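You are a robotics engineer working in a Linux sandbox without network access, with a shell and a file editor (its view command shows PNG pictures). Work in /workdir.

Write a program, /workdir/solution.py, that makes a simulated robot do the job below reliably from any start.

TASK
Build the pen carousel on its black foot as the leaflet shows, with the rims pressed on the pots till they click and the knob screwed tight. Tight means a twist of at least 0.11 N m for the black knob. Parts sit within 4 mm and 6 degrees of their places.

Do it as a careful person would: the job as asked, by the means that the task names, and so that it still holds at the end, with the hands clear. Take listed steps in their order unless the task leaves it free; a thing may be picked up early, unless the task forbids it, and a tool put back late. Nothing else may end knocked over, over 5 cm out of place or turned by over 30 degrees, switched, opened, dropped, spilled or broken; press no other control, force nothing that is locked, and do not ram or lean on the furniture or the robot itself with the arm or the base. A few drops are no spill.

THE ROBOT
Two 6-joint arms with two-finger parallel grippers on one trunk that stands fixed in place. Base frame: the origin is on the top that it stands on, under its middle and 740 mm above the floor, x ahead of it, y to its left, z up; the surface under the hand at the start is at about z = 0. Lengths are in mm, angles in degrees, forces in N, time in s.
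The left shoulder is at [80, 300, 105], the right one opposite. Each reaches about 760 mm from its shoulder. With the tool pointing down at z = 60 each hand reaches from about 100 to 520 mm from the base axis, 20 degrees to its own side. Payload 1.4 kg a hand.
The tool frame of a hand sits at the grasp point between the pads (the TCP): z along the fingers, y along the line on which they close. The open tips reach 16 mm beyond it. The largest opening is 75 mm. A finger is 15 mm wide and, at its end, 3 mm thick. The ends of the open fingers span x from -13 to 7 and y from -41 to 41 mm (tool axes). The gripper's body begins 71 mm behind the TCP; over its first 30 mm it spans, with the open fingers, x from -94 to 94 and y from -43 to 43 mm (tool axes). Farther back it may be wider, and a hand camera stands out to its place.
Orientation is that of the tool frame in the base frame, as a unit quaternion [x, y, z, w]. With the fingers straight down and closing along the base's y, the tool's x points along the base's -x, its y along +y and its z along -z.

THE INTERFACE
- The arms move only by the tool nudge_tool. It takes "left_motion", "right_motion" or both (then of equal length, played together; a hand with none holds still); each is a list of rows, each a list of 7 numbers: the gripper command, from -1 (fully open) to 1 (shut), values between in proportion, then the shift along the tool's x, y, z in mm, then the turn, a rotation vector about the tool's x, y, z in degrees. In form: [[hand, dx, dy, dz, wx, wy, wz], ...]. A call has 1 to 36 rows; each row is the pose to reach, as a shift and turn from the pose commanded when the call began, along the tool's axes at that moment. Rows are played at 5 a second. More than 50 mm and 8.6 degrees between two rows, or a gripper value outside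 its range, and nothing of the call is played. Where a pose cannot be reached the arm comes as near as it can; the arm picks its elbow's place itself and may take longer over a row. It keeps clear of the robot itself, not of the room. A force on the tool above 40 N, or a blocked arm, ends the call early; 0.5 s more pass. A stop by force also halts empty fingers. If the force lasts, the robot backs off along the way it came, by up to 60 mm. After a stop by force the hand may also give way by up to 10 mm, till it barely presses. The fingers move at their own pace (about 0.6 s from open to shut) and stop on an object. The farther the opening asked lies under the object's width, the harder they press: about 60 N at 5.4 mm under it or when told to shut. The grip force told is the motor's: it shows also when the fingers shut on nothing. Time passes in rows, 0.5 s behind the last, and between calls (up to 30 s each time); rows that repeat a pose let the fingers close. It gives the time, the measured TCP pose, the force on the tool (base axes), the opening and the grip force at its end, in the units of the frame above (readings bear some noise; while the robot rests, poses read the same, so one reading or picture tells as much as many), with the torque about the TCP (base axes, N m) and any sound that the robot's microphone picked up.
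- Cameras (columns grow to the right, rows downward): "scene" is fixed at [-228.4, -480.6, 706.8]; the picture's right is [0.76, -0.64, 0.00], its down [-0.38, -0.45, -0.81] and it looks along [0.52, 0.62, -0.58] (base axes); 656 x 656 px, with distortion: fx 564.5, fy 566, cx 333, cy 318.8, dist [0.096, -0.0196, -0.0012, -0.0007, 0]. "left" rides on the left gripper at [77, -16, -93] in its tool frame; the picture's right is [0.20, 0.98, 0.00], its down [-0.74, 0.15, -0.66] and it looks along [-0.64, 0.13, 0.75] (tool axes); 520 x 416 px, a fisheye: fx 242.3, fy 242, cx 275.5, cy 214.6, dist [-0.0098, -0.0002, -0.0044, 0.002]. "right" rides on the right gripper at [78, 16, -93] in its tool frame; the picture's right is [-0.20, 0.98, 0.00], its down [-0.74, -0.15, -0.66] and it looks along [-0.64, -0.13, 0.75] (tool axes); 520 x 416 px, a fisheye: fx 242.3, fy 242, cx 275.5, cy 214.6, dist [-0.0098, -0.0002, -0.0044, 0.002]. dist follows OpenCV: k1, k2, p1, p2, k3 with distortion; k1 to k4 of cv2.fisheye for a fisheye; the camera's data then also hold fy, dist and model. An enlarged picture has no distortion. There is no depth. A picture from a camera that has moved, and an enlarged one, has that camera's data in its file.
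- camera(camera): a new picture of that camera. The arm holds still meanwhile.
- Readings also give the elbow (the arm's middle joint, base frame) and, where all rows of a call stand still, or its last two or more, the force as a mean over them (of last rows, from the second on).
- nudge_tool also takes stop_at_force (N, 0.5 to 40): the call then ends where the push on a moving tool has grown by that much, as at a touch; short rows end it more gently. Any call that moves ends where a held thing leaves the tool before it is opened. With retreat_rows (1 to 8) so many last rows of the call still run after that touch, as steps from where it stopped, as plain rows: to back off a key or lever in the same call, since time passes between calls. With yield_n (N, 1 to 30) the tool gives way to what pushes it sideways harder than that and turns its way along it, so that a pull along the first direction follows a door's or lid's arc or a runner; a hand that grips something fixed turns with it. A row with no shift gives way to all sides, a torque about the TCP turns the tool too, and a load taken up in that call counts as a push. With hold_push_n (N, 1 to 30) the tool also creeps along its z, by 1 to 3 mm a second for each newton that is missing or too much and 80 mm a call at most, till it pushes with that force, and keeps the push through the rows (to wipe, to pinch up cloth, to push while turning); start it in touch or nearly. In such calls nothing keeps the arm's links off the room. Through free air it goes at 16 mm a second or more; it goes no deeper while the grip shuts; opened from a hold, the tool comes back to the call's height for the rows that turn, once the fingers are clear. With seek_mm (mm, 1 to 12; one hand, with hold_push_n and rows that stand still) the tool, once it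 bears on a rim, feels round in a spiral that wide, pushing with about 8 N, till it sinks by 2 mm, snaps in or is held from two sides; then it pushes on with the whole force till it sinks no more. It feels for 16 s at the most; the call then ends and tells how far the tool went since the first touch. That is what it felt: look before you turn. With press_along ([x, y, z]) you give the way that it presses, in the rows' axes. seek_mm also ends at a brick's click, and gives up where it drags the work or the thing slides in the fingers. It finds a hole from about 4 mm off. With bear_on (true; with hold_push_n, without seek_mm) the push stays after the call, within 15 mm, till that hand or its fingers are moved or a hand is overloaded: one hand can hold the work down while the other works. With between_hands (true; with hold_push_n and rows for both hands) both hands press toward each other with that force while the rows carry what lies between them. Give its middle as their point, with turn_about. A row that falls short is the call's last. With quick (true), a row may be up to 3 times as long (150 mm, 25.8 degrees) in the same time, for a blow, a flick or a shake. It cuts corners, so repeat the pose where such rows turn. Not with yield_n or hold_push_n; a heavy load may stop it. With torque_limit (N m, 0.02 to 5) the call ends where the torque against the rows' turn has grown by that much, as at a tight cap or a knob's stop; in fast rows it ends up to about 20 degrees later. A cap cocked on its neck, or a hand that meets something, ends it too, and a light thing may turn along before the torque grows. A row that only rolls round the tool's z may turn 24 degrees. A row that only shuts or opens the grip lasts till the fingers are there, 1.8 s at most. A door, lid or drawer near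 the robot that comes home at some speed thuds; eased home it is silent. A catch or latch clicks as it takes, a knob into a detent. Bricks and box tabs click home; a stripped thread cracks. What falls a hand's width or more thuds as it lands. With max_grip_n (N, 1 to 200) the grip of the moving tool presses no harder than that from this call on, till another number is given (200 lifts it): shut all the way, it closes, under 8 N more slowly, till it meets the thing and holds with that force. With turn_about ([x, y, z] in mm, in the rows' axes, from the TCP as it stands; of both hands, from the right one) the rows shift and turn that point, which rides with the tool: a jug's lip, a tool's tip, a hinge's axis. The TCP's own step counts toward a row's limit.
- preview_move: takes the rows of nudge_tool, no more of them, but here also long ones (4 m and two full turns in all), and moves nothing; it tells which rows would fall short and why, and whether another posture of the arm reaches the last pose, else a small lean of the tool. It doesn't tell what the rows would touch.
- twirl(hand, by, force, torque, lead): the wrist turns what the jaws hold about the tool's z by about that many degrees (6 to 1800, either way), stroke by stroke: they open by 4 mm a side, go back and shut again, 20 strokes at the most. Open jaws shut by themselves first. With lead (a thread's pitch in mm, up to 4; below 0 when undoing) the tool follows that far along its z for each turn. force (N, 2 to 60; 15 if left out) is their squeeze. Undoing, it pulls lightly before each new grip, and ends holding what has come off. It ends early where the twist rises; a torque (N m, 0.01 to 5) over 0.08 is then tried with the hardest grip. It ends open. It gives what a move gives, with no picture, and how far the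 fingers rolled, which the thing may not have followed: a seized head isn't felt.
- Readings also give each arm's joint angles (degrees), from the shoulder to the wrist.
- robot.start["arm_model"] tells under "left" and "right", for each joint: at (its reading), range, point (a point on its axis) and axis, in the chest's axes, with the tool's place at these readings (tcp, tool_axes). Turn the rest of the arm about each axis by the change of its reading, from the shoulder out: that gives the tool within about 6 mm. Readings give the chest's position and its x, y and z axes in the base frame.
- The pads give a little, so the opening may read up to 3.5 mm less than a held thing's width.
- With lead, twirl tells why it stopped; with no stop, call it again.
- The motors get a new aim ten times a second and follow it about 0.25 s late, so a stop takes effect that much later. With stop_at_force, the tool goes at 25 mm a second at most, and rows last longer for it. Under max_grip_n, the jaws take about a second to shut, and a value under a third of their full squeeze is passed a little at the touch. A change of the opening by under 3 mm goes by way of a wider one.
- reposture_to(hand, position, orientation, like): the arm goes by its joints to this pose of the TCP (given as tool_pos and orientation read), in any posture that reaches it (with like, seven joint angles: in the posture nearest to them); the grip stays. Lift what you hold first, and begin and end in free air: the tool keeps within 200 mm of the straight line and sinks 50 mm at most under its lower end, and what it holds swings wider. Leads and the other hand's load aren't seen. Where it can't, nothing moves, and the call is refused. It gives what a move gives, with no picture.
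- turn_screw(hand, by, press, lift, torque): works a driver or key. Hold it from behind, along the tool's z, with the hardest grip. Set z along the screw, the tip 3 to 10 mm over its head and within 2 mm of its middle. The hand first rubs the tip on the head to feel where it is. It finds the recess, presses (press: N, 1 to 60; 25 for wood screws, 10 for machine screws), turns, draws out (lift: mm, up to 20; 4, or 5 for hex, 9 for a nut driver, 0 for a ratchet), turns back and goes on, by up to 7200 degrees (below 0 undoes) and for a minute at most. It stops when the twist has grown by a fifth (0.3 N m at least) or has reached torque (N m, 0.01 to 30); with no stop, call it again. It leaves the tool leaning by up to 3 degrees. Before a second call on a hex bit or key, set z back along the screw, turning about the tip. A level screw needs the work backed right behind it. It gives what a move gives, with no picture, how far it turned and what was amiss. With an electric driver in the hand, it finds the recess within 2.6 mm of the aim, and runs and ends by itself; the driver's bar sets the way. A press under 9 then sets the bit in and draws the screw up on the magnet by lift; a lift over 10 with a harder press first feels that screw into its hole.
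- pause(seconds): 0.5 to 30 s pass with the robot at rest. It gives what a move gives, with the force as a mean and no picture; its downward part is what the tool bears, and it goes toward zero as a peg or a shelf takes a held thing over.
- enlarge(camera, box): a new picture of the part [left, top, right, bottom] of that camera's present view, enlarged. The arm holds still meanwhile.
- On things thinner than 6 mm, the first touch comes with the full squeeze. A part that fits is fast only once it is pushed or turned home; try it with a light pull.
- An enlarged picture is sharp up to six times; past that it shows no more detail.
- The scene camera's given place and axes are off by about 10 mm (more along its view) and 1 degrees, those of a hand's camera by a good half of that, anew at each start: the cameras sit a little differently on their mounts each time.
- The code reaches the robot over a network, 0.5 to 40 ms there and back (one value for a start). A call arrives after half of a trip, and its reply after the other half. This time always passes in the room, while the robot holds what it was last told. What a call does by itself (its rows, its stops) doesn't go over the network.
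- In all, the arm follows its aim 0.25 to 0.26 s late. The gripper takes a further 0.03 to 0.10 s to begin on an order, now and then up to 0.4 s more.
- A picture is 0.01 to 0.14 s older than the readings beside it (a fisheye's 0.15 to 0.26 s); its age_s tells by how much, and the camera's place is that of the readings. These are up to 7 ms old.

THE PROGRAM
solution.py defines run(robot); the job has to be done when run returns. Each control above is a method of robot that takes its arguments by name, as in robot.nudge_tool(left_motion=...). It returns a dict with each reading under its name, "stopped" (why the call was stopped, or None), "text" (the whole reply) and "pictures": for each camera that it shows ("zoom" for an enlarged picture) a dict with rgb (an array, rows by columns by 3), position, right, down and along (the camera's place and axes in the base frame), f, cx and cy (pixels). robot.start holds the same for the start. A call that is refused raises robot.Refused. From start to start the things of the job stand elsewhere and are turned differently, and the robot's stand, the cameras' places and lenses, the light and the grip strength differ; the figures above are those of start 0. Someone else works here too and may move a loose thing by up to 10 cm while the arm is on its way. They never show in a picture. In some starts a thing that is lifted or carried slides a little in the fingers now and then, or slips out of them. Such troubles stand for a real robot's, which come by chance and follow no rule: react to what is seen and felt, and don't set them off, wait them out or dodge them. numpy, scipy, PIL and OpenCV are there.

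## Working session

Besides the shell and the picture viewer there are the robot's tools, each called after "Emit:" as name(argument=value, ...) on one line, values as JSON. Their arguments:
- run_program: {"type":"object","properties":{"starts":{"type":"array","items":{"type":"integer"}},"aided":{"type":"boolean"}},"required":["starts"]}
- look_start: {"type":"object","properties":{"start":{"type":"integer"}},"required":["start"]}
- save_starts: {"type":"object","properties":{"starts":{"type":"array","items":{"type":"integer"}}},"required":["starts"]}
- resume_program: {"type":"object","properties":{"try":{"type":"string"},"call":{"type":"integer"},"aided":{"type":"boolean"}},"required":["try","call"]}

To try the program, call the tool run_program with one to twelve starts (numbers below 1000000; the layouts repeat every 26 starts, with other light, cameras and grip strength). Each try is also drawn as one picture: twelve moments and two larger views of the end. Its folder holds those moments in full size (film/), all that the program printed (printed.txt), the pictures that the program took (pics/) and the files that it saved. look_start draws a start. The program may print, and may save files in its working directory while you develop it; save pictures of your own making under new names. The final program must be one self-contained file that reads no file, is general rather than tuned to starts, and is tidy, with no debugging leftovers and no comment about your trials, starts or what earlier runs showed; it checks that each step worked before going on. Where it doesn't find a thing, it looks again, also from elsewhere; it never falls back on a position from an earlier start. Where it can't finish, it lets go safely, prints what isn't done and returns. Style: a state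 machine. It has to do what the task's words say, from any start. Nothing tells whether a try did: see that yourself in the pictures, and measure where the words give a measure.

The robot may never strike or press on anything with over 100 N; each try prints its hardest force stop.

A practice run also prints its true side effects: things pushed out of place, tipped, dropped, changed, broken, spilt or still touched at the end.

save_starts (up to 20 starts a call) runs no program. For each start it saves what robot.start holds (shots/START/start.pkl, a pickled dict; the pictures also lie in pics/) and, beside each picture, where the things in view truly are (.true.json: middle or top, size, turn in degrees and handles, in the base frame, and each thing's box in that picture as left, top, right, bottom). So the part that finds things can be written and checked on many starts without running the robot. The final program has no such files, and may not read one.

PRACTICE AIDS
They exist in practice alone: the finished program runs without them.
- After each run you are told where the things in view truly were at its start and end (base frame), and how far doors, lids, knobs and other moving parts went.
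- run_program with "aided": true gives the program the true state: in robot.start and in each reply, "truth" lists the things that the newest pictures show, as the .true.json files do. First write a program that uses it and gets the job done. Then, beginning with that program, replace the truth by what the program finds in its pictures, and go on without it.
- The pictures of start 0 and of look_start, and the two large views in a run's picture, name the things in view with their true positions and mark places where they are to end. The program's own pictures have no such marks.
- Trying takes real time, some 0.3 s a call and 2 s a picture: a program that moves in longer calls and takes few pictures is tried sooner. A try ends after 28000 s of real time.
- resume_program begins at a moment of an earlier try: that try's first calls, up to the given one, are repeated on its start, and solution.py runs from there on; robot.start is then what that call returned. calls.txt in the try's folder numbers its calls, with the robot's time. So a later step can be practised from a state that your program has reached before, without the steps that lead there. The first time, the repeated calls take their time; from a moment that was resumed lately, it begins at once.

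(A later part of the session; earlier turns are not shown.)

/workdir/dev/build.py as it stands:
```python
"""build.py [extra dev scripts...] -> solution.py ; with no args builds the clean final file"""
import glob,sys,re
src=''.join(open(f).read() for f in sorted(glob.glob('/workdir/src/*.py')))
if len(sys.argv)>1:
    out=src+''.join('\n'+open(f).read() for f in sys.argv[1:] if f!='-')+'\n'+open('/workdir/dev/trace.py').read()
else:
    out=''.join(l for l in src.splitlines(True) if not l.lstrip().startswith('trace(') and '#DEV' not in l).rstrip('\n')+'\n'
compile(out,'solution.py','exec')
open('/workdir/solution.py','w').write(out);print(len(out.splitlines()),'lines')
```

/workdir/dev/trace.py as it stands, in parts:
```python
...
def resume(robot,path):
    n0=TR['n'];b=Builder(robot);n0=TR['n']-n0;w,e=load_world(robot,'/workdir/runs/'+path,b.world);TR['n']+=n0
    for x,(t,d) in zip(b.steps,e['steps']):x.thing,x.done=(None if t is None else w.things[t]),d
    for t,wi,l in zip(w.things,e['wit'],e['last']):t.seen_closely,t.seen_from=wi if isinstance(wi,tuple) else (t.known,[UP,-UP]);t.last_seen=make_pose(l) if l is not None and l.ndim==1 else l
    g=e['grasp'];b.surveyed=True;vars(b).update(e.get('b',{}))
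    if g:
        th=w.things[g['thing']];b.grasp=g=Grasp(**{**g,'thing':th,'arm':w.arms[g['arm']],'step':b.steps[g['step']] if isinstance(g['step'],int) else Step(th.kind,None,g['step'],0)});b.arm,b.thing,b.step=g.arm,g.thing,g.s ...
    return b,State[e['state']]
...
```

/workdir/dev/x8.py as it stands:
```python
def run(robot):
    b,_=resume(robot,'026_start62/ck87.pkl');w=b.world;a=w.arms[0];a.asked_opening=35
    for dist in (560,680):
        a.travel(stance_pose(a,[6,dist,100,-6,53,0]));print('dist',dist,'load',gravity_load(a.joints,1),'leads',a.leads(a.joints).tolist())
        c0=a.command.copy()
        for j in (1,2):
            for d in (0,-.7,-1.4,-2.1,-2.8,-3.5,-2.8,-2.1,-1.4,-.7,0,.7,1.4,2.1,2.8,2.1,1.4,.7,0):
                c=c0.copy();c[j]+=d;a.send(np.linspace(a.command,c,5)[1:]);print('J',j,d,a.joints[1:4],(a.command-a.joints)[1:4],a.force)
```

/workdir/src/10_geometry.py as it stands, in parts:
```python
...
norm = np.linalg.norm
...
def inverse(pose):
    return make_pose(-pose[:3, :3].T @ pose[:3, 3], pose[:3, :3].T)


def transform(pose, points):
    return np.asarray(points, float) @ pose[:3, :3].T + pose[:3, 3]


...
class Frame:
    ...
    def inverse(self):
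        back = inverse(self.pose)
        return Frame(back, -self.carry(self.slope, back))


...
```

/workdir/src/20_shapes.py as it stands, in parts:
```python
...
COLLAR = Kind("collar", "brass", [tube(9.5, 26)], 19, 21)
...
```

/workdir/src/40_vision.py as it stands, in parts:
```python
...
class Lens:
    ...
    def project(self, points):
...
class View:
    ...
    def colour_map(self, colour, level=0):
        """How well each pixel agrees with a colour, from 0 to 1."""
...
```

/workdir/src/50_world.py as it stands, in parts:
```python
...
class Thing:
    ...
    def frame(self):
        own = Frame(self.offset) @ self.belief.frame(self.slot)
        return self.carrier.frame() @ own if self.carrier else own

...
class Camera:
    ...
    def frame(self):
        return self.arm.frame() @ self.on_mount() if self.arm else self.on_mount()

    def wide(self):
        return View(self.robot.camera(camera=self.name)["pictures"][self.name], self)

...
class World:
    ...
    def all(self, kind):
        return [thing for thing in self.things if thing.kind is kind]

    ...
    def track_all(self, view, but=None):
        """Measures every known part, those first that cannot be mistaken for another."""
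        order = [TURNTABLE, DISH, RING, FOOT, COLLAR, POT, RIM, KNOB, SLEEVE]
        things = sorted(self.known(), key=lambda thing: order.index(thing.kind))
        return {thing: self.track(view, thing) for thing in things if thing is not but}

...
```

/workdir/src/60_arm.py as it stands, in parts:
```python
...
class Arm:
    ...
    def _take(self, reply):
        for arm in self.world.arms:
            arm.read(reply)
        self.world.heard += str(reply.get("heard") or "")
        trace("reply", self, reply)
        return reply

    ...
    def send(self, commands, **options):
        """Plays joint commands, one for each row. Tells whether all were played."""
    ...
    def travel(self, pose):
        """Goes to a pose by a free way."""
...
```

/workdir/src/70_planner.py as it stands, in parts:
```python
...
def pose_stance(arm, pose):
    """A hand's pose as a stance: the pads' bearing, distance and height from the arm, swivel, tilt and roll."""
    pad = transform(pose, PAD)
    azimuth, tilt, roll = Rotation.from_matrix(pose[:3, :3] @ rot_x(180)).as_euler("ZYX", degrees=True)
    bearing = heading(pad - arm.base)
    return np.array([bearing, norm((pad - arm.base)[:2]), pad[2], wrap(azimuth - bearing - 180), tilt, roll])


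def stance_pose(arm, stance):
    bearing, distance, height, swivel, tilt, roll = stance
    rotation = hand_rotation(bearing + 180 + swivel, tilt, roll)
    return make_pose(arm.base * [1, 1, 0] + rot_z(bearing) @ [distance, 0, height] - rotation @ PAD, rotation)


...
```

```bash
cd /workdir && grep -E "^(J|dist)" runs/028_start62/trace.txt | sed 's/  */ /g'; sed -i 's/for dist in (560,680)/for dist in (675,)/; s/dist,100,-6/dist,75,-6/; s/for j in (1,2)/for j in (1,)/' dev/x8.py; python3 dev/build.py dev/x8.py
```

```text
dist 560 load [ 0. 9.77 5.9 1.21 0.03 -0. ] leads [[-0.6144982362307516, -1.7160213277913101, -1.943406205163214, -0.853199431953646, -0.8748226221309108, -0.7222971986178539], [0.4403109464569663, 1.5221772159558709, 0.7824402671321729, 1.3332795980248757, 0.8517999954461811, 0.6606327182219676]]
J 1 0 [29.36 87.5 14.48] [-0.74 -0.58 0.44] [0. 0.5 1.3]
J 1 -0.7 [29.31 87.5 14.5 ] [-1.39 -0.58 0.42] [-1.5 -0.9 -0.3]
J 1 -1.4 [29.27 87.48 14.5 ] [-2.06 -0.57 0.42] [ 0.4 0.1 -1.3]
J 1 -2.1 [28.92 87.5 14.49] [-2.41 -0.58 0.43] [ 0.4 0. -1.3]
J 1 -2.8 [27.81 87.49 14.49] [-1.99 -0.57 0.43] [ 0.2 0.3 -0.5]
J 1 -3.5 [27. 87.6 14.4] [-1.88 -0.69 0.51] [ 0.6 0.9 -0.5]
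J 1 -2.8 [26.88 87.5 14.5 ] [-1.06 -0.58 0.41] [ 1.4 0.7 -0.1]
J 1 -2.1 [26.89 87.49 14.49] [-0.37 -0.57 0.42] [-0.3 0. -0.6]
J 1 -1.4 [26.93 87.41 14.6 ] [ 0.29 -0.49 0.32] [-0.5 -0.3 -0.2]
J 1 -0.7 [26.99 87.33 14.62] [ 0.93 -0.41 0.29] [-1. 0.1 0.1]
J 1 0 [27.16 87.33 14.6 ] [ 1.46 -0.41 0.31] [-0.8 -1.2 1. ]
J 1 0.7 [27.74 87.28 14.68] [ 1.58 -0.37 0.24] [-0.3 -0.5 1.5]
J 1 1.4 [28.7 87.22 14.72] [ 1.32 -0.3 0.2 ] [-2.3 -0.6 0.3]
J 1 2.1 [29.41 87.17 14.77] [ 1.3 -0.25 0.14] [-1.5 -0.5 -0.2]
J 1 2.8 [30.32 87.11 14.8 ] [ 1.1 -0.19 0.11] [-1.8 -0.9 -0.1]
J 1 2.1 [30.31 87.11 14.8 ] [ 0.4 -0.19 0.11] [-1.6 0.1 0.2]
J 1 1.4 [30.3 87.09 14.79] [-0.28 -0.17 0.12] [-0.2 -0.6 -0.8]
J 1 0.7 [30.22 87.2 14.69] [-0.9 -0.28 0.22] [ 1.2 0. -0.7]
J 1 0 [30.18 87.2 14.71] [-1.56 -0.29 0.2 ] [-0.7 0.1 -0.7]
J 2 0 [30.16 87.19 14.7 ] [-1.54 -0.27 0.21] [ 0.4 -0.2 -0.5]
J 2 -0.7 [30.16 87.11 14.72] [-1.55 -0.89 0.19] [-1.2 -0.4 -2.1]
J 2 -1.4 [30.19 86.46 14.67] [-1.57 -0.94 0.24] [-0.3 -0.7 -1. ]
J 2 -2.1 [30.17 85.58 14.7 ] [-1.55 -0.77 0.22] [-0.5 0.8 -1.1]
J 2 -2.8 [30.13 85.31 14.7 ] [-1.51 -1.19 0.22] [-0.3 0.1 -0.8]
J 2 -3.5 [30.14 84.62 14.7 ] [-1.52 -1.2 0.21] [-0.1 0.1 -0.1]
J 2 -2.8 [30.12 84.63 14.72] [-1.5 -0.51 0.2 ] [ 1.4 -0.4 -1. ]
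J 2 -2.1 [30.08 84.68 14.69] [-1.46 0.14 0.23] [ 2.1 0.5 -0.5]
J 2 -1.4 [30.07 84.7 14.71] [-1.46 0.82 0.21] [ 2.9 -0.1 -0.2]
J 2 -0.7 [30.04 85.12 14.7 ] [-1.42 1.1 0.21] [ 1.1 -0.4 -0.2]
J 2 0 [30. 86.09 14.69] [-1.38 0.83 0.22] [ 2.5 -0.6 0. ]
J 2 0.7 [29.98 86.9 14.71] [-1.36 0.72 0.21] [ 3.2 -0.7 0.3]
J 2 1.4 [29.91 87.6 14.7 ] [-1.29 0.72 0.22] [2.5 0.6 0.5]
J 2 2.1 [29.91 88.11 14.71] [-1.29 0.9 0.21] [ 2.7 -0.2 0.8]
J 2 2.8 [29.86 89.09 14.7 ] [-1.24 0.63 0.21] [ 1.9 -0.3 0.1]
J 2 2.1 [29.85 89.07 14.69] [-1.23 -0.05 0.22] [ 0.1 -0.2 -1. ]
J 2 1.4 [29.88 88.99 14.7 ] [-1.26 -0.67 0.22] [ 0.1 0.5 -0.3]
J 2 0.7 [29.91 88.41 14.71] [-1.3 -0.79 0.21] [-1.8 -0.8 -1.2]
J 2 0 [29.9 88.12 14.72] [-1.28 -1.21 0.2 ] [-0.5 -0.2 -1.6]
2552 lines
```

Emit:
resume_program(try="026_start62", call=87, aided=true)

```text
start 62: the program ran to its end; ended at 169 s after 25 calls; force stops 0; side effects: none; picture: runs/029_start62/film.png
truly, at the start (base frame, mm): blue bearing ring middle [324.0, 382.0, 6.0], turned -121.0 degrees; wooden turntable middle [631.0, 446.0, 19.0], turned -138.0 degrees; long silver sleeve middle [683.0, 326.0, 31.0], turned 9.0 degrees; red clip dish middle [559.0, 185.0, 8.0], turned -138.0 degrees; brass collar middle [737.0, 363.0, 13.0], turned 130.0 degrees; small pen pot middle [394.0, 428.0, 43.0], turned 67.0 degrees; small pen pot middle [334.0, 261.0, 43.0], turned 46.0 degrees; small pen pot middle [400.0, 198.0, 43.0], turned 132.0 degrees; black knob middle [499.0, 80.0, 13.0], turned 127.0 degrees; black pot rim middle [216.0, 334.0, 6.0], turned 123.0 degrees; black pot rim middle [416.0, 60.0, 6.0], turned 47.0 degrees; black pot rim middle [481.0, 155.0, 6.0], turned -143.0 degrees; leaflet middle [343.0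, -336.0, 133.0], turned -135.0 degrees; carousel foot middle [509.0, 297.0, 84.0], turned -135.0 degrees; white sole plate middle [322.0, -95.0, 9.0], turned -135.0 degrees; grey felt pad middle [296.0, 83.0, 7.0], turned -135.0 degrees
truly, at the end (base frame, mm): blue bearing ring middle [324.0, 382.0, 6.0], turned -121.0 degrees; wooden turntable middle [631.0, 446.0, 19.0], turned -138.0 degrees; long silver sleeve middle [359.0, 125.0, 31.0], turned -52.0 degrees; red clip dish middle [261.0, 272.0, 8.0], turned -139.0 degrees; brass collar middle [737.0, 363.0, 13.0], turned 130.0 degrees; small pen pot middle [394.0, 428.0, 43.0], turned 67.0 degrees; small pen pot middle [334.0, 261.0, 43.0], turned 46.0 degrees; small pen pot middle [400.0, 198.0, 43.0], turned 132.0 degrees; black knob middle [499.0, 80.0, 13.0], turned 127.0 degrees; black pot rim middle [216.0, 334.0, 6.0], turned 123.0 degrees; black pot rim middle [416.0, 60.0, 6.0], turned 47.0 degrees; black pot rim middle [481.0, 155.0, 6.0], turned -143.0 degrees; carousel foot middle [509.0, 297.0, 84.0], turned -135.0 degrees; leaflet middle [343.0, -336.0, 133.0], turned -135.0 degrees; leaflet middle [756.0, 128.0, 133.0], turned -133.0 degrees; white sole plate middle [322.0, -95.0, 9.0], turned -135.0 degrees
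J 1 0.7 [65.18 31.39 36.01] [ 0.13 -2.05  0.51] [-2.  -0.5 -0.5]
J 1 0 [65.14 31.2  35.97] [-0.53 -1.85  0.54] [-0.9  0.9 -1.7]
real 21 cpu 3 calls 112 t 169.0
```

```bash
cd /workdir && grep -E "^(J|dist)" runs/029_start62/trace.txt | sed 's/  */ /g'
```

```text
dist 675 load [ 0. 13.1 5.97 1.24 0.03 -0. ] leads [[-0.5634554206320518, -1.9717573413310006, -1.5685734212718858, -0.9802366855384179, -0.7837638499553634, -0.6954048405736], [0.4530716503566412, 2.1795855533999813, 0.8705382835624089, 1.1326361698235905, 0.874564688490068, 0.6673558077330312]]
J 1 0 [64.42 29.37 36.54] [ 0.19 -0.03 -0.03] [2.3 0.9 0.4]
J 1 -0.7 [64.56 29.52 36.59] [-0.65 -0.18 -0.08] [ 0.1 -0.7 0.7]
J 1 -1.4 [65.08 28.4 37.12] [-1.87 0.94 -0.6 ] [ 0.7 -0.9 -0.3]
J 1 -2.1 [65.48 27.08 37.59] [-2.97 2.26 -1.07] [2. 0.1 0.5]
J 1 -2.8 [64.59 28.2 36.81] [-2.78 1.15 -0.29] [3.6 1.2 0.3]
J 1 -3.5 [64.59 27.32 37.64] [-3.48 2.02 -1.13] [ 2.7 0.6 -1.6]
J 1 -2.8 [62.98 30.6 36.01] [-1.17 -1.25 0.51] [1.6 0.7 0.5]
J 1 -2.1 [63.18 30.2 36.22] [-0.67 -0.86 0.3 ] [ 1.4 -0.3 -0.8]
J 1 -1.4 [63.17 29.78 36.19] [ 0.04 -0.43 0.33] [1.6 0.6 0. ]
J 1 -0.7 [63.48 29.2 36.51] [0.43 0.15 0. ] [1.8 0.5 1.7]
J 1 0 [63.1 30.3 36.1] [ 1.51 -0.96 0.42] [-0.2 1. 0.7]
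J 1 0.7 [62.68 31.3 35.71] [ 2.62 -1.95 0.81] [ 0.8 -0.3 0.8]
J 1 1.4 [64.9 28.68 37.27] [ 1.11 0.66 -0.76] [-2.3 0.1 0.4]
J 1 2.1 [64.98 28.7 37.01] [ 1.73 0.65 -0.49] [-0.9 -0.1 1.1]
J 1 2.8 [65.63 29.01 36.9 ] [ 1.78 0.33 -0.38] [-0.4 -0.1 0.8]
J 1 2.1 [65.71 29.32 36.92] [ 1. 0.02 -0.41] [-1.6 -0.3 0.8]
J 1 1.4 [66.15 28.48 37.3 ] [-0.14 0.87 -0.79] [-0.1 0.1 1.3]
J 1 0.7 [65.18 31.39 36.01] [ 0.13 -2.05 0.51] [-2. -0.5 -0.5]
J 1 0 [65.14 31.2 35.97] [-0.53 -1.85 0.54] [-0.9 0.9 -1.7]
```

```bash
cd /workdir && cat > dev/x8.py <<'EOF'
def run(robot):
    b,_=resume(robot,'026_start62/ck87.pkl');w=b.world;a=w.arms[0];a.asked_opening=35;col=w.all(COLLAR)[0]
    a.travel(stance_pose(a,[6,630,110,-6,53,0]));w.track_all(a.camera.wide())
    a.travel(stance_pose(a,[6,675,75,-6,53,0]))
    def look():
        v=a.camera.wide();m=v.colour_map('brass')[:150,200:360]>.6;n,lab,st,cen=cv2.connectedComponentsWithStats(m.astype(np.uint8));i=1+st[1:,4].argmax()
        p=transform(inverse(a.camera.frame().pose),col.middle);return (cen[i]+[200,0]-v.lens.project(p))*norm(p)/242
    c0=a.command.copy()
    for d in (0,-1.4,-2.1,-3.5,-2.8,0,.7,1.4,2.8,1.4,.7,0):
        c=c0.copy();c[1]+=d;a.send(np.linspace(a.command,c,5)[1:]);print('J',d,a.joints[1:4],pose_stance(a,a.pose)[[1,2,4]],look(),end=' ')
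        a._take(robot.pause(seconds=1));print('later',a.joints[1:4],pose_stance(a,a.pose)[[1,2,4]],look())
EOF
python3 dev/build.py dev/x8.py
```

```text
2555 lines
```

Emit:
resume_program(try="026_start62", call=87, aided=true)

```text
start 62: the program ran to its end; ended at 179 s after 55 calls; force stops 0; side effects: none; picture: runs/030_start62/film.png
truly, at the start (base frame, mm): blue bearing ring middle [324.0, 382.0, 6.0], turned -121.0 degrees; wooden turntable middle [631.0, 446.0, 19.0], turned -138.0 degrees; long silver sleeve middle [683.0, 326.0, 31.0], turned 9.0 degrees; red clip dish middle [559.0, 185.0, 8.0], turned -138.0 degrees; brass collar middle [737.0, 363.0, 13.0], turned 130.0 degrees; small pen pot middle [394.0, 428.0, 43.0], turned 67.0 degrees; small pen pot middle [334.0, 261.0, 43.0], turned 46.0 degrees; small pen pot middle [400.0, 198.0, 43.0], turned 132.0 degrees; black knob middle [499.0, 80.0, 13.0], turned 127.0 degrees; black pot rim middle [216.0, 334.0, 6.0], turned 123.0 degrees; black pot rim middle [416.0, 60.0, 6.0], turned 47.0 degrees; black pot rim middle [481.0, 155.0, 6.0], turned -143.0 degrees; leaflet middle [343.0, -336.0, 133.0], turned -135.0 degrees; carousel foot middle [509.0, 297.0, 84.0], turned -135.0 degrees; white sole plate middle [322.0, -95.0, 9.0], turned -135.0 degrees; grey felt pad middle [296.0, 83.0, 7.0], turned -135.0 degrees
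truly, at the end (base frame, mm): blue bearing ring middle [324.0, 382.0, 6.0], turned -121.0 degrees; wooden turntable middle [631.0, 446.0, 19.0], turned -138.0 degrees; long silver sleeve middle [359.0, 125.0, 31.0], turned -52.0 degrees; red clip dish middle [261.0, 272.0, 8.0], turned -139.0 degrees; brass collar middle [737.0, 363.0, 13.0], turned 130.0 degrees; small pen pot middle [394.0, 428.0, 43.0], turned 67.0 degrees; small pen pot middle [334.0, 261.0, 43.0], turned 46.0 degrees; small pen pot middle [400.0, 198.0, 43.0], turned 132.0 degrees; black knob middle [499.0, 80.0, 13.0], turned 127.0 degrees; black pot rim middle [216.0, 334.0, 6.0], turned 123.0 degrees; black pot rim middle [416.0, 60.0, 6.0], turned 47.0 degrees; black pot rim middle [481.0, 155.0, 6.0], turned -143.0 degrees; carousel foot middle [509.0, 297.0, 84.0], turned -135.0 degrees; leaflet middle [343.0, -336.0, 133.0], turned -135.0 degrees; leaflet middle [756.0, 128.0, 133.0], turned -133.0 degrees; white sole plate middle [322.0, -95.0, 9.0], turned -135.0 degrees
J 0.7 [64.63 30.91 36.1 ] [673.21  66.25  52.12] [-0.75  2.41] later [64.62 31.11 36.11] [672.65  64.86  51.92] [-0.54  0.76]
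J 0 [64.7 30.9 36.2] [672.83  65.16  51.95] [-0.69  1.01] later [64.69 30.9  36.21] [672.85  65.36  51.96] [-0.74  0.95]
real 38 cpu 4 calls 142 t 178.7
```

```bash
cd /workdir && grep -E "^(J|dist)" runs/030_start62/trace.txt | sed 's/  */ /g'
```

```text
J 0 [64.49 30.19 36.09] [675.24 73.24 53. ] [0.32 1.04] later [64.44 30.3 36.07] [675.06 73.07 52.96] [0.31 0.96]
J -1.4 [65.75 27.02 37.49] [677.84 77.74 53.51] [-0.84 6.46] later [65.7 27.62 37.43] [676.61 74.11 53.02] [-0.29 2.3 ]
J -2.1 [65.57 28.18 37.39] [675.43 71.56 52.62] [-0.56 2.89] later [65.48 28.3 37.31] [675.46 71.99 52.68] [-0.57 2.86]
J -3.5 [63.77 27. 37.42] [678.63 101.32 55.59] [-1.04 5.13] later [63.9 27.2 37.5] [677.96 98.09 55.18] [-1.08 3.43]
J -2.8 [64.17 26.89 37.9 ] [677.33 95.92 54.82] [-0.54 0.87] later [63.93 27.11 37.59] [677.87 98.1 55.15] [-0.6 3.32]
J 0 [62.98 29.81 36.53] [675.31 92.23 54.45] [-0.77 1.64] later [62.97 29.89 36.5 ] [675.24 91.91 54.41] [-0.89 1.53]
J 0.7 [63.07 29.83 36.6 ] [675.03 90.82 54.27] [-0.21 0.6 ] later [63.23 29.81 36.59] [675.05 89.23 54.14] [-0.46 1.17]
J 1.4 [64.04 29.53 36.81] [674.75 81.2 53.39] [-0.37 0.78] later [64.08 29.51 36.83] [674.73 80.84 53.35] [-0.44 1.15]
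J 2.8 [65.36 29.28 37. ] [674.03 67.07 52.12] [-0.59 -0.2 ] later [65.39 29.29 37. ] [674. 66.68 52.08] [-0.83 0.39]
J 1.4 [66.48 27.28 38.08] [674.84 65.58 51.93] [-1.37 1.87] later [66.49 27.31 38.02] [674.95 65.48 51.95] [-1.25 1.91]
J 0.7 [64.63 30.91 36.1 ] [673.21 66.25 52.12] [-0.75 2.41] later [64.62 31.11 36.11] [672.65 64.86 51.92] [-0.54 0.76]
J 0 [64.7 30.9 36.2] [672.83 65.16 51.95] [-0.69 1.01] later [64.69 30.9 36.21] [672.85 65.36 51.96] [-0.74 0.95]
```

```bash
cd /workdir && ls && ls src dev runs && wc -l src/*.py
```

```text
dev
pics
runs
shots
solution.py
src
start0
dev:
balls.py
bias.py
body.py
body2.py
build.py
cam.py
det.py
dt.sh
ed.py
errfit.py
errfit2.py
fall0.py
fingerfit.py
fric.py
geo1.py
kin.py
lib.py
loc32.pkl
loc6.pkl
mont.py
ov.py
plan0.py
rows0.py
sb.sh
seg.sh
shape.py
steps.py
tr.sh
trace.py
tumble0.py
vis0.py
why.py
x4.py
x5.py
x6.py
x7.py
x8.py

runs:
002_start0
003_start0
004_start6
005_start32
005_start6
006_start6
007_start0
008_start0
009_start0
010_start0
011_start0
012_start0
013_start0
014_start0
014_start1
015_start0
016_start0
017_start0
018_start0
018_start1
018_start10
018_start4
018_start6
018_start8
019_start8
020_start8
021_start10
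021_start11
021_start12
021_start2
021_start3
021_start4
021_start5
021_start7
021_start8
021_start9
022_start26
022_start27
022_start28
022_start29
022_start30
022_start31
022_start32
022_start33
023_start28
023_start34
023_start35
023_start36
023_start37
023_start38
024_start26
024_start27
024_start30
024_start33
024_start34
024_start37
025_start10
025_start26
025_start27
025_start28
025_start29
025_start32
025_start36
025_start37
025_start38
025_start4
026_start13
026_start14
026_start15
026_start16
026_start17
026_start18
026_start19
026_start62
027_start15
028_start62
029_start62
030_start62

src:
10_geometry.py
20_shapes.py
30_robot_model.py
40_vision.py
50_world.py
60_arm.py
70_planner.py
80_scout.py
90_builder.py
   170 src/10_geometry.py
   199 src/20_shapes.py
   173 src/30_robot_model.py
   232 src/40_vision.py
   389 src/50_world.py
   299 src/60_arm.py
   418 src/70_planner.py
   143 src/80_scout.py
   437 src/90_builder.py
  2460 total
```

```bash
cd /workdir && cat src/10_geometry.py src/20_shapes.py src/30_robot_model.py
```

```text
"""Builds the pen carousel on its foot, in the order of the leaflet.

Every part is a solid of revolution. Its outline is fitted to the pictures, and one Kalman filter
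turns these fits into the poses of the parts and the errors of the arms and cameras. A state
machine (Builder) fetches each part, lines it up by eye, sets it in place and checks the result.
Lengths are in mm and angles in degrees; poses are 4 x 4 matrices.
"""
import enum
import functools
import itertools
import math
from dataclasses import dataclass, replace

import cv2
import numpy as np
from scipy.sparse.csgraph import dijkstra
from scipy.spatial import ConvexHull
from scipy.spatial.distance import cdist
from scipy.spatial.transform import Rotation

# ---------------------------------------------------------------------------------------------
# Poses
# ---------------------------------------------------------------------------------------------

RAD = math.pi / 180
UP = np.array([0.0, 0.0, 1.0])
norm = np.linalg.norm


def rot_x(angle):
    c, s = math.cos(angle * RAD), math.sin(angle * RAD)
    return np.array([[1, 0, 0], [0, c, -s], [0, s, c]])


def rot_y(angle):
    c, s = math.cos(angle * RAD), math.sin(angle * RAD)
    return np.array([[c, 0, s], [0, 1, 0], [-s, 0, c]])


def rot_z(angle):
    c, s = math.cos(angle * RAD), math.sin(angle * RAD)
    return np.array([[c, -s, 0], [s, c, 0], [0, 0, 1]])


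def make_pose(position=(0, 0, 0), rotation=None):
    pose = np.eye(4)
    pose[:3, 3] = position
    if rotation is not None:
        pose[:3, :3] = rotation
    return pose


def inverse(pose):
    return make_pose(-pose[:3, :3].T @ pose[:3, 3], pose[:3, :3].T)


def transform(pose, points):
    return np.asarray(points, float) @ pose[:3, :3].T + pose[:3, 3]


def shifted(pose, shift):
    return make_pose(pose[:3, 3] + shift, pose[:3, :3])


def twist_pose(twist):
    """The pose of a twist: a shift and a rotation vector."""
    return make_pose(twist[:3], cv2.Rodrigues(twist[3:] * RAD)[0])


def pose_twist(pose):
    return np.r_[pose[:3, 3], Rotation.from_matrix(pose[:3, :3]).as_rotvec(degrees=True)]


def wrap(angle, period=360):
    return (angle + period / 2) % period - period / 2


def heading(vector):
    return math.atan2(vector[1], vector[0]) / RAD


def lean(pose):
    """The angle between a pose's z axis and the vertical."""
    return math.acos(min(1.0, max(-1.0, pose[2, 2]))) / RAD


def lies(pose):
    return 45 < lean(pose) < 135


def unit(vectors):
    return vectors / (norm(vectors, axis=-1, keepdims=True) + 1e-12)


# ---------------------------------------------------------------------------------------------
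# The Kalman filter
# ---------------------------------------------------------------------------------------------

class Frame:
    """A pose, and how it moves (as a twist in its own axes) with the filter's unknowns."""

    def __init__(self, pose, slope=None):
        self.pose = pose
        self.slope = np.zeros((6, Belief.SIZE)) if slope is None else slope

    @staticmethod
    def carry(slope, pose):
        back, (x, y, z) = pose[:3, :3].T, pose[:3, 3] * RAD
        lever = np.array([[0, z, -y], [-z, 0, x], [y, -x, 0]])
        return np.vstack([back @ (slope[:3] + lever @ slope[3:]), back @ slope[3:]])

    @staticmethod
    def doubt(sigma, pose):
        """The covariance of a frame's twist, from sigmas that hold in axes in which it has this pose."""
        root = Frame.carry(np.eye(6) * sigma, pose)
        return root @ root.T

    def __matmul__(self, other):
        return Frame(self.pose @ other.pose, self.carry(self.slope, other.pose) + other.slope)

    def inverse(self):
        back = inverse(self.pose)
        return Frame(back, -self.carry(self.slope, back))


class Belief:
    """Mean and covariance of all unknowns, handed out in slots of six."""

    SIZE = 174

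    def __init__(self):
        self.mean = np.zeros(self.SIZE)
        self.cov = np.zeros((self.SIZE, self.SIZE))
        self.used = 0

    def slot(self, sigma=0.0, mean=0.0):
        slot = slice(self.used, self.used + 6)
        self.used += 6
        self.reset(slot, sigma)
        self.mean[slot] = mean
        return slot

    def reset(self, slot, sigma, keep=0.0):
        """Forgets a slot, all but the share `keep`."""
        self.mean[slot] *= keep
        self.cov[slot] *= keep
        self.cov[:, slot] *= keep
        self.loosen(slot, np.multiply(sigma, math.sqrt(1 - keep ** 2)))

    def loosen(self, slot, sigma, pose=np.eye(4)):
        self.cov[slot, slot] += Frame.doubt(sigma, pose)

    def frame(self, slot):
        frame = Frame(twist_pose(self.mean[slot]))
        frame.slope[:, slot] = np.eye(6)
        frame.slope[:3, slot.start:slot.start + 3] = frame.pose[:3, :3].T
        return frame

    def spread(self, frame):
        return frame.slope @ self.cov @ frame.slope.T

    def update(self, frame, information, pull):
        """Takes in a measurement of a frame's twist, given in information form."""
        cross = self.cov @ frame.slope.T
        gain = cross @ np.linalg.inv(np.eye(6) + information @ frame.slope @ cross)
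        self.mean += gain @ pull
        self.cov -= gain @ information @ cross.T
        self.cov = (self.cov + self.cov.T) / 2


# ---------------------------------------------------------------------------------------------
# The shapes of the parts
# ---------------------------------------------------------------------------------------------

class Solid:
    """A solid of revolution about a vertical axis through `at`.

    profile: its section as (radius, height) corners; circles: the sharp edges (radius, height);
    walls: the faces that show as straight outlines (radius, height, radius, height).
    """

    CELLS = 4

    def __init__(self, profile, circles, walls=(), at=(0, 0), coloured=True):
        self.profile = np.array(profile, float)
        self.circles, self.walls, self.coloured = circles, walls, coloured
        self.at = np.array([*at, 0.0])
        self.radius, self.top = self.profile.max(0)
        middle = int(self.radius * self.CELLS) + 12
        grid = np.zeros((int(self.top * self.CELLS) + 12, 2 * middle), np.uint8)
        for side in (1, -1):
            corners = self.profile * [side * self.CELLS, self.CELLS] + [middle, 4]
            cv2.fillPoly(grid, [np.round(corners * 16).astype(np.int32)], 1, shift=4)
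        self.inside = cv2.erode(grid, np.ones((3, 3), np.uint8))[:, middle:] > 0

    def hides(self, points, eye):
        """Which of the points it hides from the eye."""
        start = points - self.at
        length = norm(eye - points, axis=1)
        ray = (eye - points) / length[:, None]
        a = (ray[:, :2] ** 2).sum(1) + 1e-9
        b = (start[:, :2] * ray[:, :2]).sum(1)
        root = np.sqrt(np.maximum(b * b - a * ((start[:, :2] ** 2).sum(1) - self.radius ** 2), 0))
        ends = (np.array([[0], [self.top]]) - start[:, 2]) / (ray[:, 2] + 1e-12)
        enter = np.maximum(np.maximum((-b - root) / a, ends.min(0)), 1.0)
        leave = np.minimum(np.minimum((-b + root) / a, ends.max(0)), length)
        hidden = leave > enter
        if hidden.any():
            steps = np.linspace(enter[hidden], leave[hidden], 48, axis=1)
            way = (start[hidden, None] + steps[..., None] * ray[hidden, None]) * self.CELLS
            rows = np.round(way[..., 2] + 4).astype(int)
            columns = np.round(np.hypot(way[..., 0], way[..., 1])).astype(int)
            hidden[hidden] = self.inside[rows, columns].any(1)
        return hidden

    def curves(self, eye, spacing):
        """Points and tangents of each circle and of each wall's two outlines."""
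        for radius, height in self.circles:
            count = int(np.clip(2 * math.pi * radius / spacing, 10, 100))
            angle = np.linspace(0, 2 * math.pi, count, endpoint=False)
            c, s, zero = np.cos(angle), np.sin(angle), np.zeros(count)
            yield self.at + np.stack([radius * c, radius * s, height + zero], 1), np.stack([-s, c, zero], 1)
        eye = eye - self.at
        distance = math.hypot(eye[0], eye[1]) + 1e-9
        for r0, z0, r1, z1 in self.walls:
            flare = (r1 - r0) / (z1 - z0)
            cosine = (r0 + flare * (eye[2] - z0)) / distance
            count = int(np.clip((z1 - z0) * distance / norm(eye - z1 * UP) / spacing, 1, 50))
            rise = (z1 - z0) * (np.arange(count if abs(cosine) < 1 else 0) + 0.5)[:, None] / count
            points, tangents = [], []
            for side in (1, -1):
                out = rot_z(heading(eye) + side * math.acos(min(1, max(-1, cosine))) / RAD)[:, 0]
                points.append(self.at + r0 * out + z0 * UP + rise * (UP + flare * out))
                tangents.append(np.ones_like(rise) * (UP + flare * out))
            yield np.vstack(points), np.vstack(tangents)

    def skin(self, spacing):
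        """Points spread evenly over its surface, each followed by its normal."""
        rows = []
        for a, b in zip(self.profile, np.roll(self.profile, -1, 0)):
            index = np.arange(round(math.pi * (a[0] + b[0]) * norm(b - a) / spacing ** 2))[:, None]
            corner, along = a + (0.15 + 0.7 * (index + 0.5) / max(len(index), 1)) * (b - a), unit(b - a)
            out = np.hstack([np.cos(2.4 * index), np.sin(2.4 * index), 0 * index])
            rows.append(np.hstack([self.at + corner[:, :1] * out + corner[:, 1:] * UP, along[1] * out - along[0] * UP]))
        return np.vstack(rows)


@dataclass
class Outline:
    """Points on a thing's visible edges, in its own axes, with the curve that each belongs to."""

    points: np.ndarray
    tangents: np.ndarray
    outward: np.ndarray
    curve: np.ndarray

    def only(self, chosen):
        return Outline(self.points[chosen], self.tangents[chosen], self.outward[chosen], self.curve[chosen])


class Kind:
    """A kind of part. It is gripped `grip_height` over its bottom, where it is `width` wide."""

    def __init__(self, name, colour, solids, width=0.0, grip_height=0.0, squeeze=15):
        self.name, self.colour, self.solids = name, colour, solids
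        self.width, self.grip_height, self.squeeze = width, grip_height, squeeze
        self.radius, self.opening = solids[0].radius, width + 16
        self.height = max(solid.top for solid in solids)
        self.middle = solids[0].top / 2 * UP
        spacing = math.sqrt(self.radius * (self.radius + solids[0].top)) / 5
        self.skin, self.normals = np.hsplit(np.vstack([solid.skin(spacing) for solid in solids if solid.coloured]), 2)

    def hides(self, points, eye):
        return np.any([solid.hides(points, eye) for solid in self.solids], 0)

    def columns(self, pose):
        """Upright cylinders (x, y, radius, top) that cover it at a pose."""
        for solid in self.solids:
            low, high = transform(pose, [solid.at, solid.at + solid.top * UP])
            top = max(low[2], high[2]) + solid.radius * math.sin(lean(pose) * RAD)
            for x, y, _ in np.linspace(high, low, int(norm((high - low)[:2]) / 8 + 1.8)):
                yield x, y, solid.radius, top

    def attitudes(self, last_seen):
        """Rotations from which to search for it. One that was lost may be upside down or, unless it is flat, lie."""
        if self is TURNTABLE:
            return [np.eye(3), rot_z(60)]
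        if last_seen is None or self is FOOT:
            return [np.eye(3)]
        lying = [rot_z(yaw) @ rot_y(90) for yaw in range(0, 180 if self in TUBES else 360, 45)]
        return [np.eye(3)] + [rot_x(180)] * (self not in TUBES) + lying * int(self.height > self.radius or lies(last_seen))

    def at_rest(self, place, rotation):
        """Its pose on the table at a place, after it has settled from a rotation."""
        axis = rotation[:, 2]
        if abs(axis[2]) < 0.7:
            rotation, height = rot_z(heading(axis)) @ rot_y(90), self.radius
        else:
            rotation, height = rot_z(heading(rotation[:, 0])), self.middle[2]
            rotation = rotation @ rot_x(180 * (axis[2] < 0 and self not in TUBES))
        return make_pose([*place[:2], height] - rotation @ self.middle, rotation)

    def doubt(self, pose, sigma):
        """The covariance of its twist, from sigmas in the table's axes; spin about its own axis doesn't count."""
        counts = np.r_[np.ones(5), self is TURNTABLE]
        return Frame.doubt(sigma, shifted(pose, -transform(pose, self.middle))) * np.outer(counts, counts)

    def facing(self, eye):
        """The points of its surface that face the eye squarely enough to show their colour."""
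        points = self.skin[(unit(eye - self.skin) * self.normals).sum(1) > 0.5]
        return points[~self.hides(points, eye)]

    def outline(self, eye, spacing):
        curves = [(points, tangents, unit((points - solid.at) * [1, 1, 0]))
                  for solid in self.solids for points, tangents in solid.curves(eye, spacing)]
        number = np.repeat(np.arange(len(curves)), [len(curve[0]) for curve in curves])
        outline = Outline(*(np.vstack(column) for column in zip(*curves)), number)
        return outline.only(~self.hides(outline.points, eye))


BORE = 5.35
POST_TOP = 168.0
FOOT_TOP = 16.0
DISC_TOP = 6.0
SOCKET_TOP = 18.0
DISH_FLOOR = 4.0
KNOB_SEAT = 159.5
RIM_DEPTH = 8.0
SOCKETS = [rot_z(angle) @ [55.0, 0, 0] for angle in (90, 210, 330)]


def tube(radius, height, base=0.0):
    return Solid([(BORE, 0), (radius, 0), (radius, height), (BORE + 1.2, height), (BORE, height - 1.2)],
                 [(radius - 0.1, height - 0.2), (radius - 0.1, base + 0.2), (BORE, height - 1.2)],
                 [(radius, base, radius, height)])


def socket(at):
    return Solid([(25.5, 0), (29, 0), (29, SOCKET_TOP), (25.5, SOCKET_TOP)],
                 [(29, SOCKET_TOP), (25.5, SOCKET_TOP), (29, DISC_TOP)], [(29, DISC_TOP, 29, SOCKET_TOP)], at[:2])


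FOOT = Kind("foot", "black", [
    Solid([(0, 0), (60, 0), (60, 14), (58, 15.4), (0, 15.4)], [(60, 0), (59.2, 15.5)], [(60, 0, 60, 13)]),
    Solid([(0, 0), (5, 0), (5, 157), (3, 159), (3, POST_TOP), (0, POST_TOP)], [],
          [(5, 30, 5, 157), (3, 159, 3, 167)], coloured=False)])
POST_BLUR = Kind("post and its surroundings", "silver", [Solid([(0, 70), (7, 70), (7, 170), (0, 170)], [])])
RING = Kind("blue ring", "blue", [tube(17, 12)], 34, 12)
TURNTABLE = Kind("turntable", "wood", [
    Solid([(0, 0), (87, 0), (87, DISC_TOP), (0, DISC_TOP)], [(87, 0), (87, DISC_TOP)]),
    tube(12, 38, DISC_TOP), *map(socket, SOCKETS)], 24, 28, squeeze=40)
POT = Kind("pot", "beige", [
    Solid([(0, 0), (23.5, 0), (26, 85), (24.5, 85), (22, 2), (0, 2)],
          [(26, 85), (24.5, 85), (23.5, 0)], [(23.5, 0, 26, 85)])], 52, 76)
RIM = Kind("rim", "black", [
    Solid([(26, 0), (29.2, 0), (28, 12), (23.2, 12), (23.2, RIM_DEPTH), (26, RIM_DEPTH)],
          [(28, 11.9), (23.2, 12), (29, 0), (26.1, 0)], [(29.2, 0, 28, 12)])], 58, 12)
SLEEVE = Kind("sleeve", "silver", [tube(10.5, 62)], 21, 56)
DISH = Kind("dish", "red", [
    Solid([(BORE, 0), (22, 0), (26, 3), (26, 15), (23.5, 15), (23.5, DISH_FLOOR), (BORE, DISH_FLOOR)],
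          [(26, 15), (23.5, 15), (26, 3), (BORE, 0)], [(26, 3, 26, 15)])], 52, 13)
COLLAR = Kind("collar", "brass", [tube(9.5, 26)], 19, 21)
KNOB = Kind("knob", "black", [
    Solid([(0, 0), (9, 0), (9, 6), (14.4, 8.6), (15, 22), (13, 26), (0, 26)],
          [(13.1, 25.8), (14.4, 8.6), (9, 0), (3.5, 0)],
          [(9, 0, 9, 6), (14.6, 8.6, 15, 22), (15, 22, 13, 26)])], 30, 17)
TUBES = (RING, SLEEVE, COLLAR)


# ---------------------------------------------------------------------------------------------
# The shape of the robot
# ---------------------------------------------------------------------------------------------

JOINT_LOW = np.array([-148.0, -88, 26, -88, 2, -118])
JOINT_HIGH = np.array([173.0, 118, 175, 88, 178, 118])
UPPER_ARM, FOREARM, FOREARM_KINK, WRIST_LINK = 264.0, 252.24, 13.76, 74.3
WRIST_TO_TCP = np.array([44.0, 0, 166])
PAD = np.array([-1.0, 0, 10])
FULL_OPENING = 75.0
BORNE_MASSES = np.array([[0, 0, 0, 0], [1.3, 0.9, 0.8, 0.7], [0, 0.9, 0.8, 0.7],
                         [0, 0, 0.8, 0.7], [0, 0, 0, 0.7], [0, 0, 0, 0.7]])


def arm_base(side):
    return np.array([60, 300 * side, 105.1])


def arm_chain(joints, side):
    """The tool's pose, and a point on each joint's axis with that axis, seen from the arm's base."""
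    turn = rot_z(-side * joints[0])
    shoulder = 20 * turn[:, 0]
    elbow = shoulder + UPPER_ARM * (turn @ rot_y(joints[1])[:, 2])
    pitch = elbow + FOREARM * (turn @ rot_y(joints[1] + joints[2] - FOREARM_KINK)[:, 2])
    link = turn @ rot_y(joints[1] + joints[2] + joints[3])
    wrist = pitch + WRIST_LINK * link[:, 2]
    tool = link @ rot_x(-side * (joints[4] - 90)) @ rot_z(-side * joints[5])
    points = np.array([np.zeros(3), shoulder, elbow, pitch, wrist, wrist])
    axes = np.array([-side * UP, turn[:, 1], turn[:, 1], turn[:, 1], -side * link[:, 0], -side * tool[:, 2]])
    return make_pose(wrist + tool @ WRIST_TO_TCP, tool), points, axes


def arm_joints(tool, side):
    """The joint angles for a tool pose seen from the arm's base, or None if it is too far."""
    wrist = tool[:3, 3] - tool[:3, :3] @ WRIST_TO_TCP
    bearing = heading(wrist)
    local = rot_z(-bearing) @ tool[:3, :3]
    pitch = math.atan2(local[0, 2], local[2, 2]) % (2 * math.pi)
    out = math.hypot(wrist[0], wrist[1]) - 20 - WRIST_LINK * math.sin(pitch)
    up = wrist[2] - WRIST_LINK * math.cos(pitch)
    cosine = (out ** 2 + up ** 2 - UPPER_ARM ** 2 - FOREARM ** 2) / (2 * UPPER_ARM * FOREARM)
    if abs(cosine) > 1:
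        return None
    bend = math.acos(cosine)
    lift = (math.atan2(out, up) - math.atan2(FOREARM * math.sin(bend), UPPER_ARM + FOREARM * cosine)) / RAD
    elbow = bend / RAD + FOREARM_KINK
    return np.array([-side * bearing, lift, elbow, pitch / RAD - lift - elbow,
                     90 + side * math.asin(min(1.0, max(-1.0, local[1, 2]))) / RAD,
                     -side * math.atan2(local[1, 0], local[1, 1]) / RAD])


def arm_jacobian(joints, side):
    """The tool's twist, in base axes, for one degree of each joint."""
    tool, points, axes = arm_chain(joints, side)
    return np.hstack([np.cross(axes, tool[:3, 3] - points) * RAD, axes]).T


def gravity_load(joints, side):
    """About how many newton metres the arm's own weight puts on each joint."""
    tool, points, axes = arm_chain(joints, side)
    centres = np.array([(points[1] + points[2]) / 2, (points[2] + points[3]) / 2, points[4],
                        transform(tool, [-39, 0, -86])])
    lever = BORNE_MASSES @ centres - BORNE_MASSES.sum(1)[:, None] * points
    return 0.0098 * (lever[:, 0] * axes[:, 1] - lever[:, 1] * axes[:, 0])


def hand_rotation(azimuth, tilt, roll=0.0):
    """Fingers down, the camera's side toward `azimuth`, then that side lowered by `tilt`."""
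    return rot_z(azimuth) @ rot_y(tilt) @ rot_x(180 + roll)


def hand_pose(pad, azimuth, tilt):
    """The tool's pose that puts the middle of the pads at a point."""
    rotation = hand_rotation(azimuth, tilt)
    return make_pose(pad - rotation @ PAD, rotation)


def box_corners(*spans):
    return np.array(list(itertools.product(*spans)), float)


# A finger is given as (tool x, distance from its pad's face, tool z).
FINGER_CORNERS = np.array([[5.54, 2.77, 16.06], [5.64, 7.55, -11.69], [6.86, 22.27, -49.88], [4.91, 0.1, 15.96],
                           [-5.7, 0.12, 15.97], [-18.46, 0.08, 1.49], [-49.63, 2.15, -33.12]])
FINGER_EDGES = [(0, 1, 14), (1, 2, 24), (3, 0, 3), (3, 4, 6), (4, 5, 10), (5, 6, 14)]
FINGER_HULLS = [ConvexHull(np.vstack(layers)).equations for layers in (
    [box_corners((-6, 5.5), (0, 3), (16,)), box_corners((-31, 5.7), (0, 7.6), (-12,))],
    [box_corners((-31, 5.7), (0, 7.6), (-12,)), box_corners((-68, 7), (2, 23), (-50, -62))])]
PALM_HULL = ConvexHull(box_corners((-98, 9), (-62, 62), (-90, -59))).equations


def finger_outline(opening):
    """The edges of the open fingers that stand out against the background for the hand's camera."""
    points, tangents = [], []
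    for side in (1, -1):
        corners = (FINGER_CORNERS + [0, opening / 2, 0]) * [1, side, 1]
        for a, b, count in FINGER_EDGES:
            points.append(np.linspace(corners[a], corners[b], count + 4)[2:-2])
            tangents.append(np.tile(unit(corners[b] - corners[a]), (count, 1)))
    curve = np.repeat(np.arange(len(points)), [len(edge) for edge in points])
    points = np.vstack(points)
    return Outline(points, np.vstack(tangents), unit(points * [0, 1, 0]), curve)


def hull_hides(planes, points, eye, margin):
    start = points @ planes[:, :3].T + planes[:, 3] - margin
    end = planes[:, :3] @ eye + planes[:, 3] - margin
    crossing = start / (start - end + 1e-12)
    enter = np.where(end < start, crossing, 0).max(1)
    leave = np.where(end > start, crossing, 1).min(1)
    return np.maximum(enter, 0) < np.minimum(leave, 1)


def gripper_hides(points, eye, opening, margin):
    """Which points the gripper hides from the eye, all in the tool's axes."""
    hidden = hull_hides(PALM_HULL, points, eye, margin)
    for side, planes in itertools.product((1, -1), FINGER_HULLS):
        mirror, pad = np.array([1, side, 1]), np.array([0, opening / 2, 0])
        hidden |= hull_hides(planes, points * mirror - pad, eye * mirror - pad, margin)
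    return hidden


def finger_balls():
    balls = []
    for z in (14.5, 9, 3, -4, -12, -21, -31, -42, -54):
        radius = np.interp(z, (-50, -12, 16), (11.5, 3.8, 1.5))
        back = np.interp(z, (-54, -35, 16), (-97, -53, -6))
        count = math.ceil((6 - back) / (5 + radius))
        balls += [(x, radius, z, radius) for x in np.linspace(back + radius, 6 - radius, count)]
    return np.array(balls)


FINGER_BALLS = finger_balls()
PALM_BALLS = np.array([(x, y, -75, 15) for x in np.linspace(-84, -5, 6) for y in np.linspace(-30, 30, 5)]
                      + [(-44, 0, z, 31) for z in (-100, -122, -144, -166)] + [(-80, 0, -98, 22)])


@functools.lru_cache
def hand_balls(opening, side):
    """Balls (x, y, z, radius) that cover the fingers, then the palm and camera, in the tool's axes."""
    finger = FINGER_BALLS + [0, opening / 2, 0, 0]
    stalk = np.linspace((-12, 0, -123, 8), (75, -15 * side, -105, 8), 9)
    return np.vstack([finger, finger * [1, -1, 1, 1], PALM_BALLS, stalk, [(87, -17 * side, -102, 20)]])


def ball_gaps(points, balls):
    return (cdist(points, balls[:, :3]) - balls[:, 3]).min(1)


def plate_gaps(points):
    """How far points lie from the room that the robot keeps free round the plates that its arms stand on."""
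    return norm(np.maximum(abs(np.abs(points) - arm_base(1) * [1, 1, 0]) - [44, 113, 56], 0), axis=-1)


def own_gap(joints, side, opening):
    """The room that the hand has toward its own arm's base and upper arm, and toward the plates."""
    tool, points, _ = arm_chain(joints, side)
    hand = hand_balls(opening, side)
    centres = transform(tool, hand[:, :3])
    arm = np.vstack([np.linspace((0, 0, -70, 54), (0, 0, 0, 54), 3), np.linspace((*points[1], 50), (*points[2], 45), 9)])
    gaps = plate_gaps(centres + arm_base(side)) - hand[:, 3]
    return min((ball_gaps(centres, arm) - hand[:, 3]).min(), gaps.min())


def link_balls(points, axes, side):
    """Balls that cover the arm from its shoulder to its wrist."""
    motor = 60 * side * axes[4]
    heel = points[2] + 60 * Rotation.from_rotvec((FOREARM_KINK - 90) * RAD * axes[2]).apply(unit(points[3] - points[2]))
    centres = np.vstack([np.linspace(points[1], points[2], 8), np.linspace(heel, points[3], 8),
                         (points[3] + points[4] + motor) / 2, points[4] + motor])
    return np.c_[centres, [40] * 7 + [54, 57, 45, 38, 36, 34, 34, 34, 40, 38, 38]]
```

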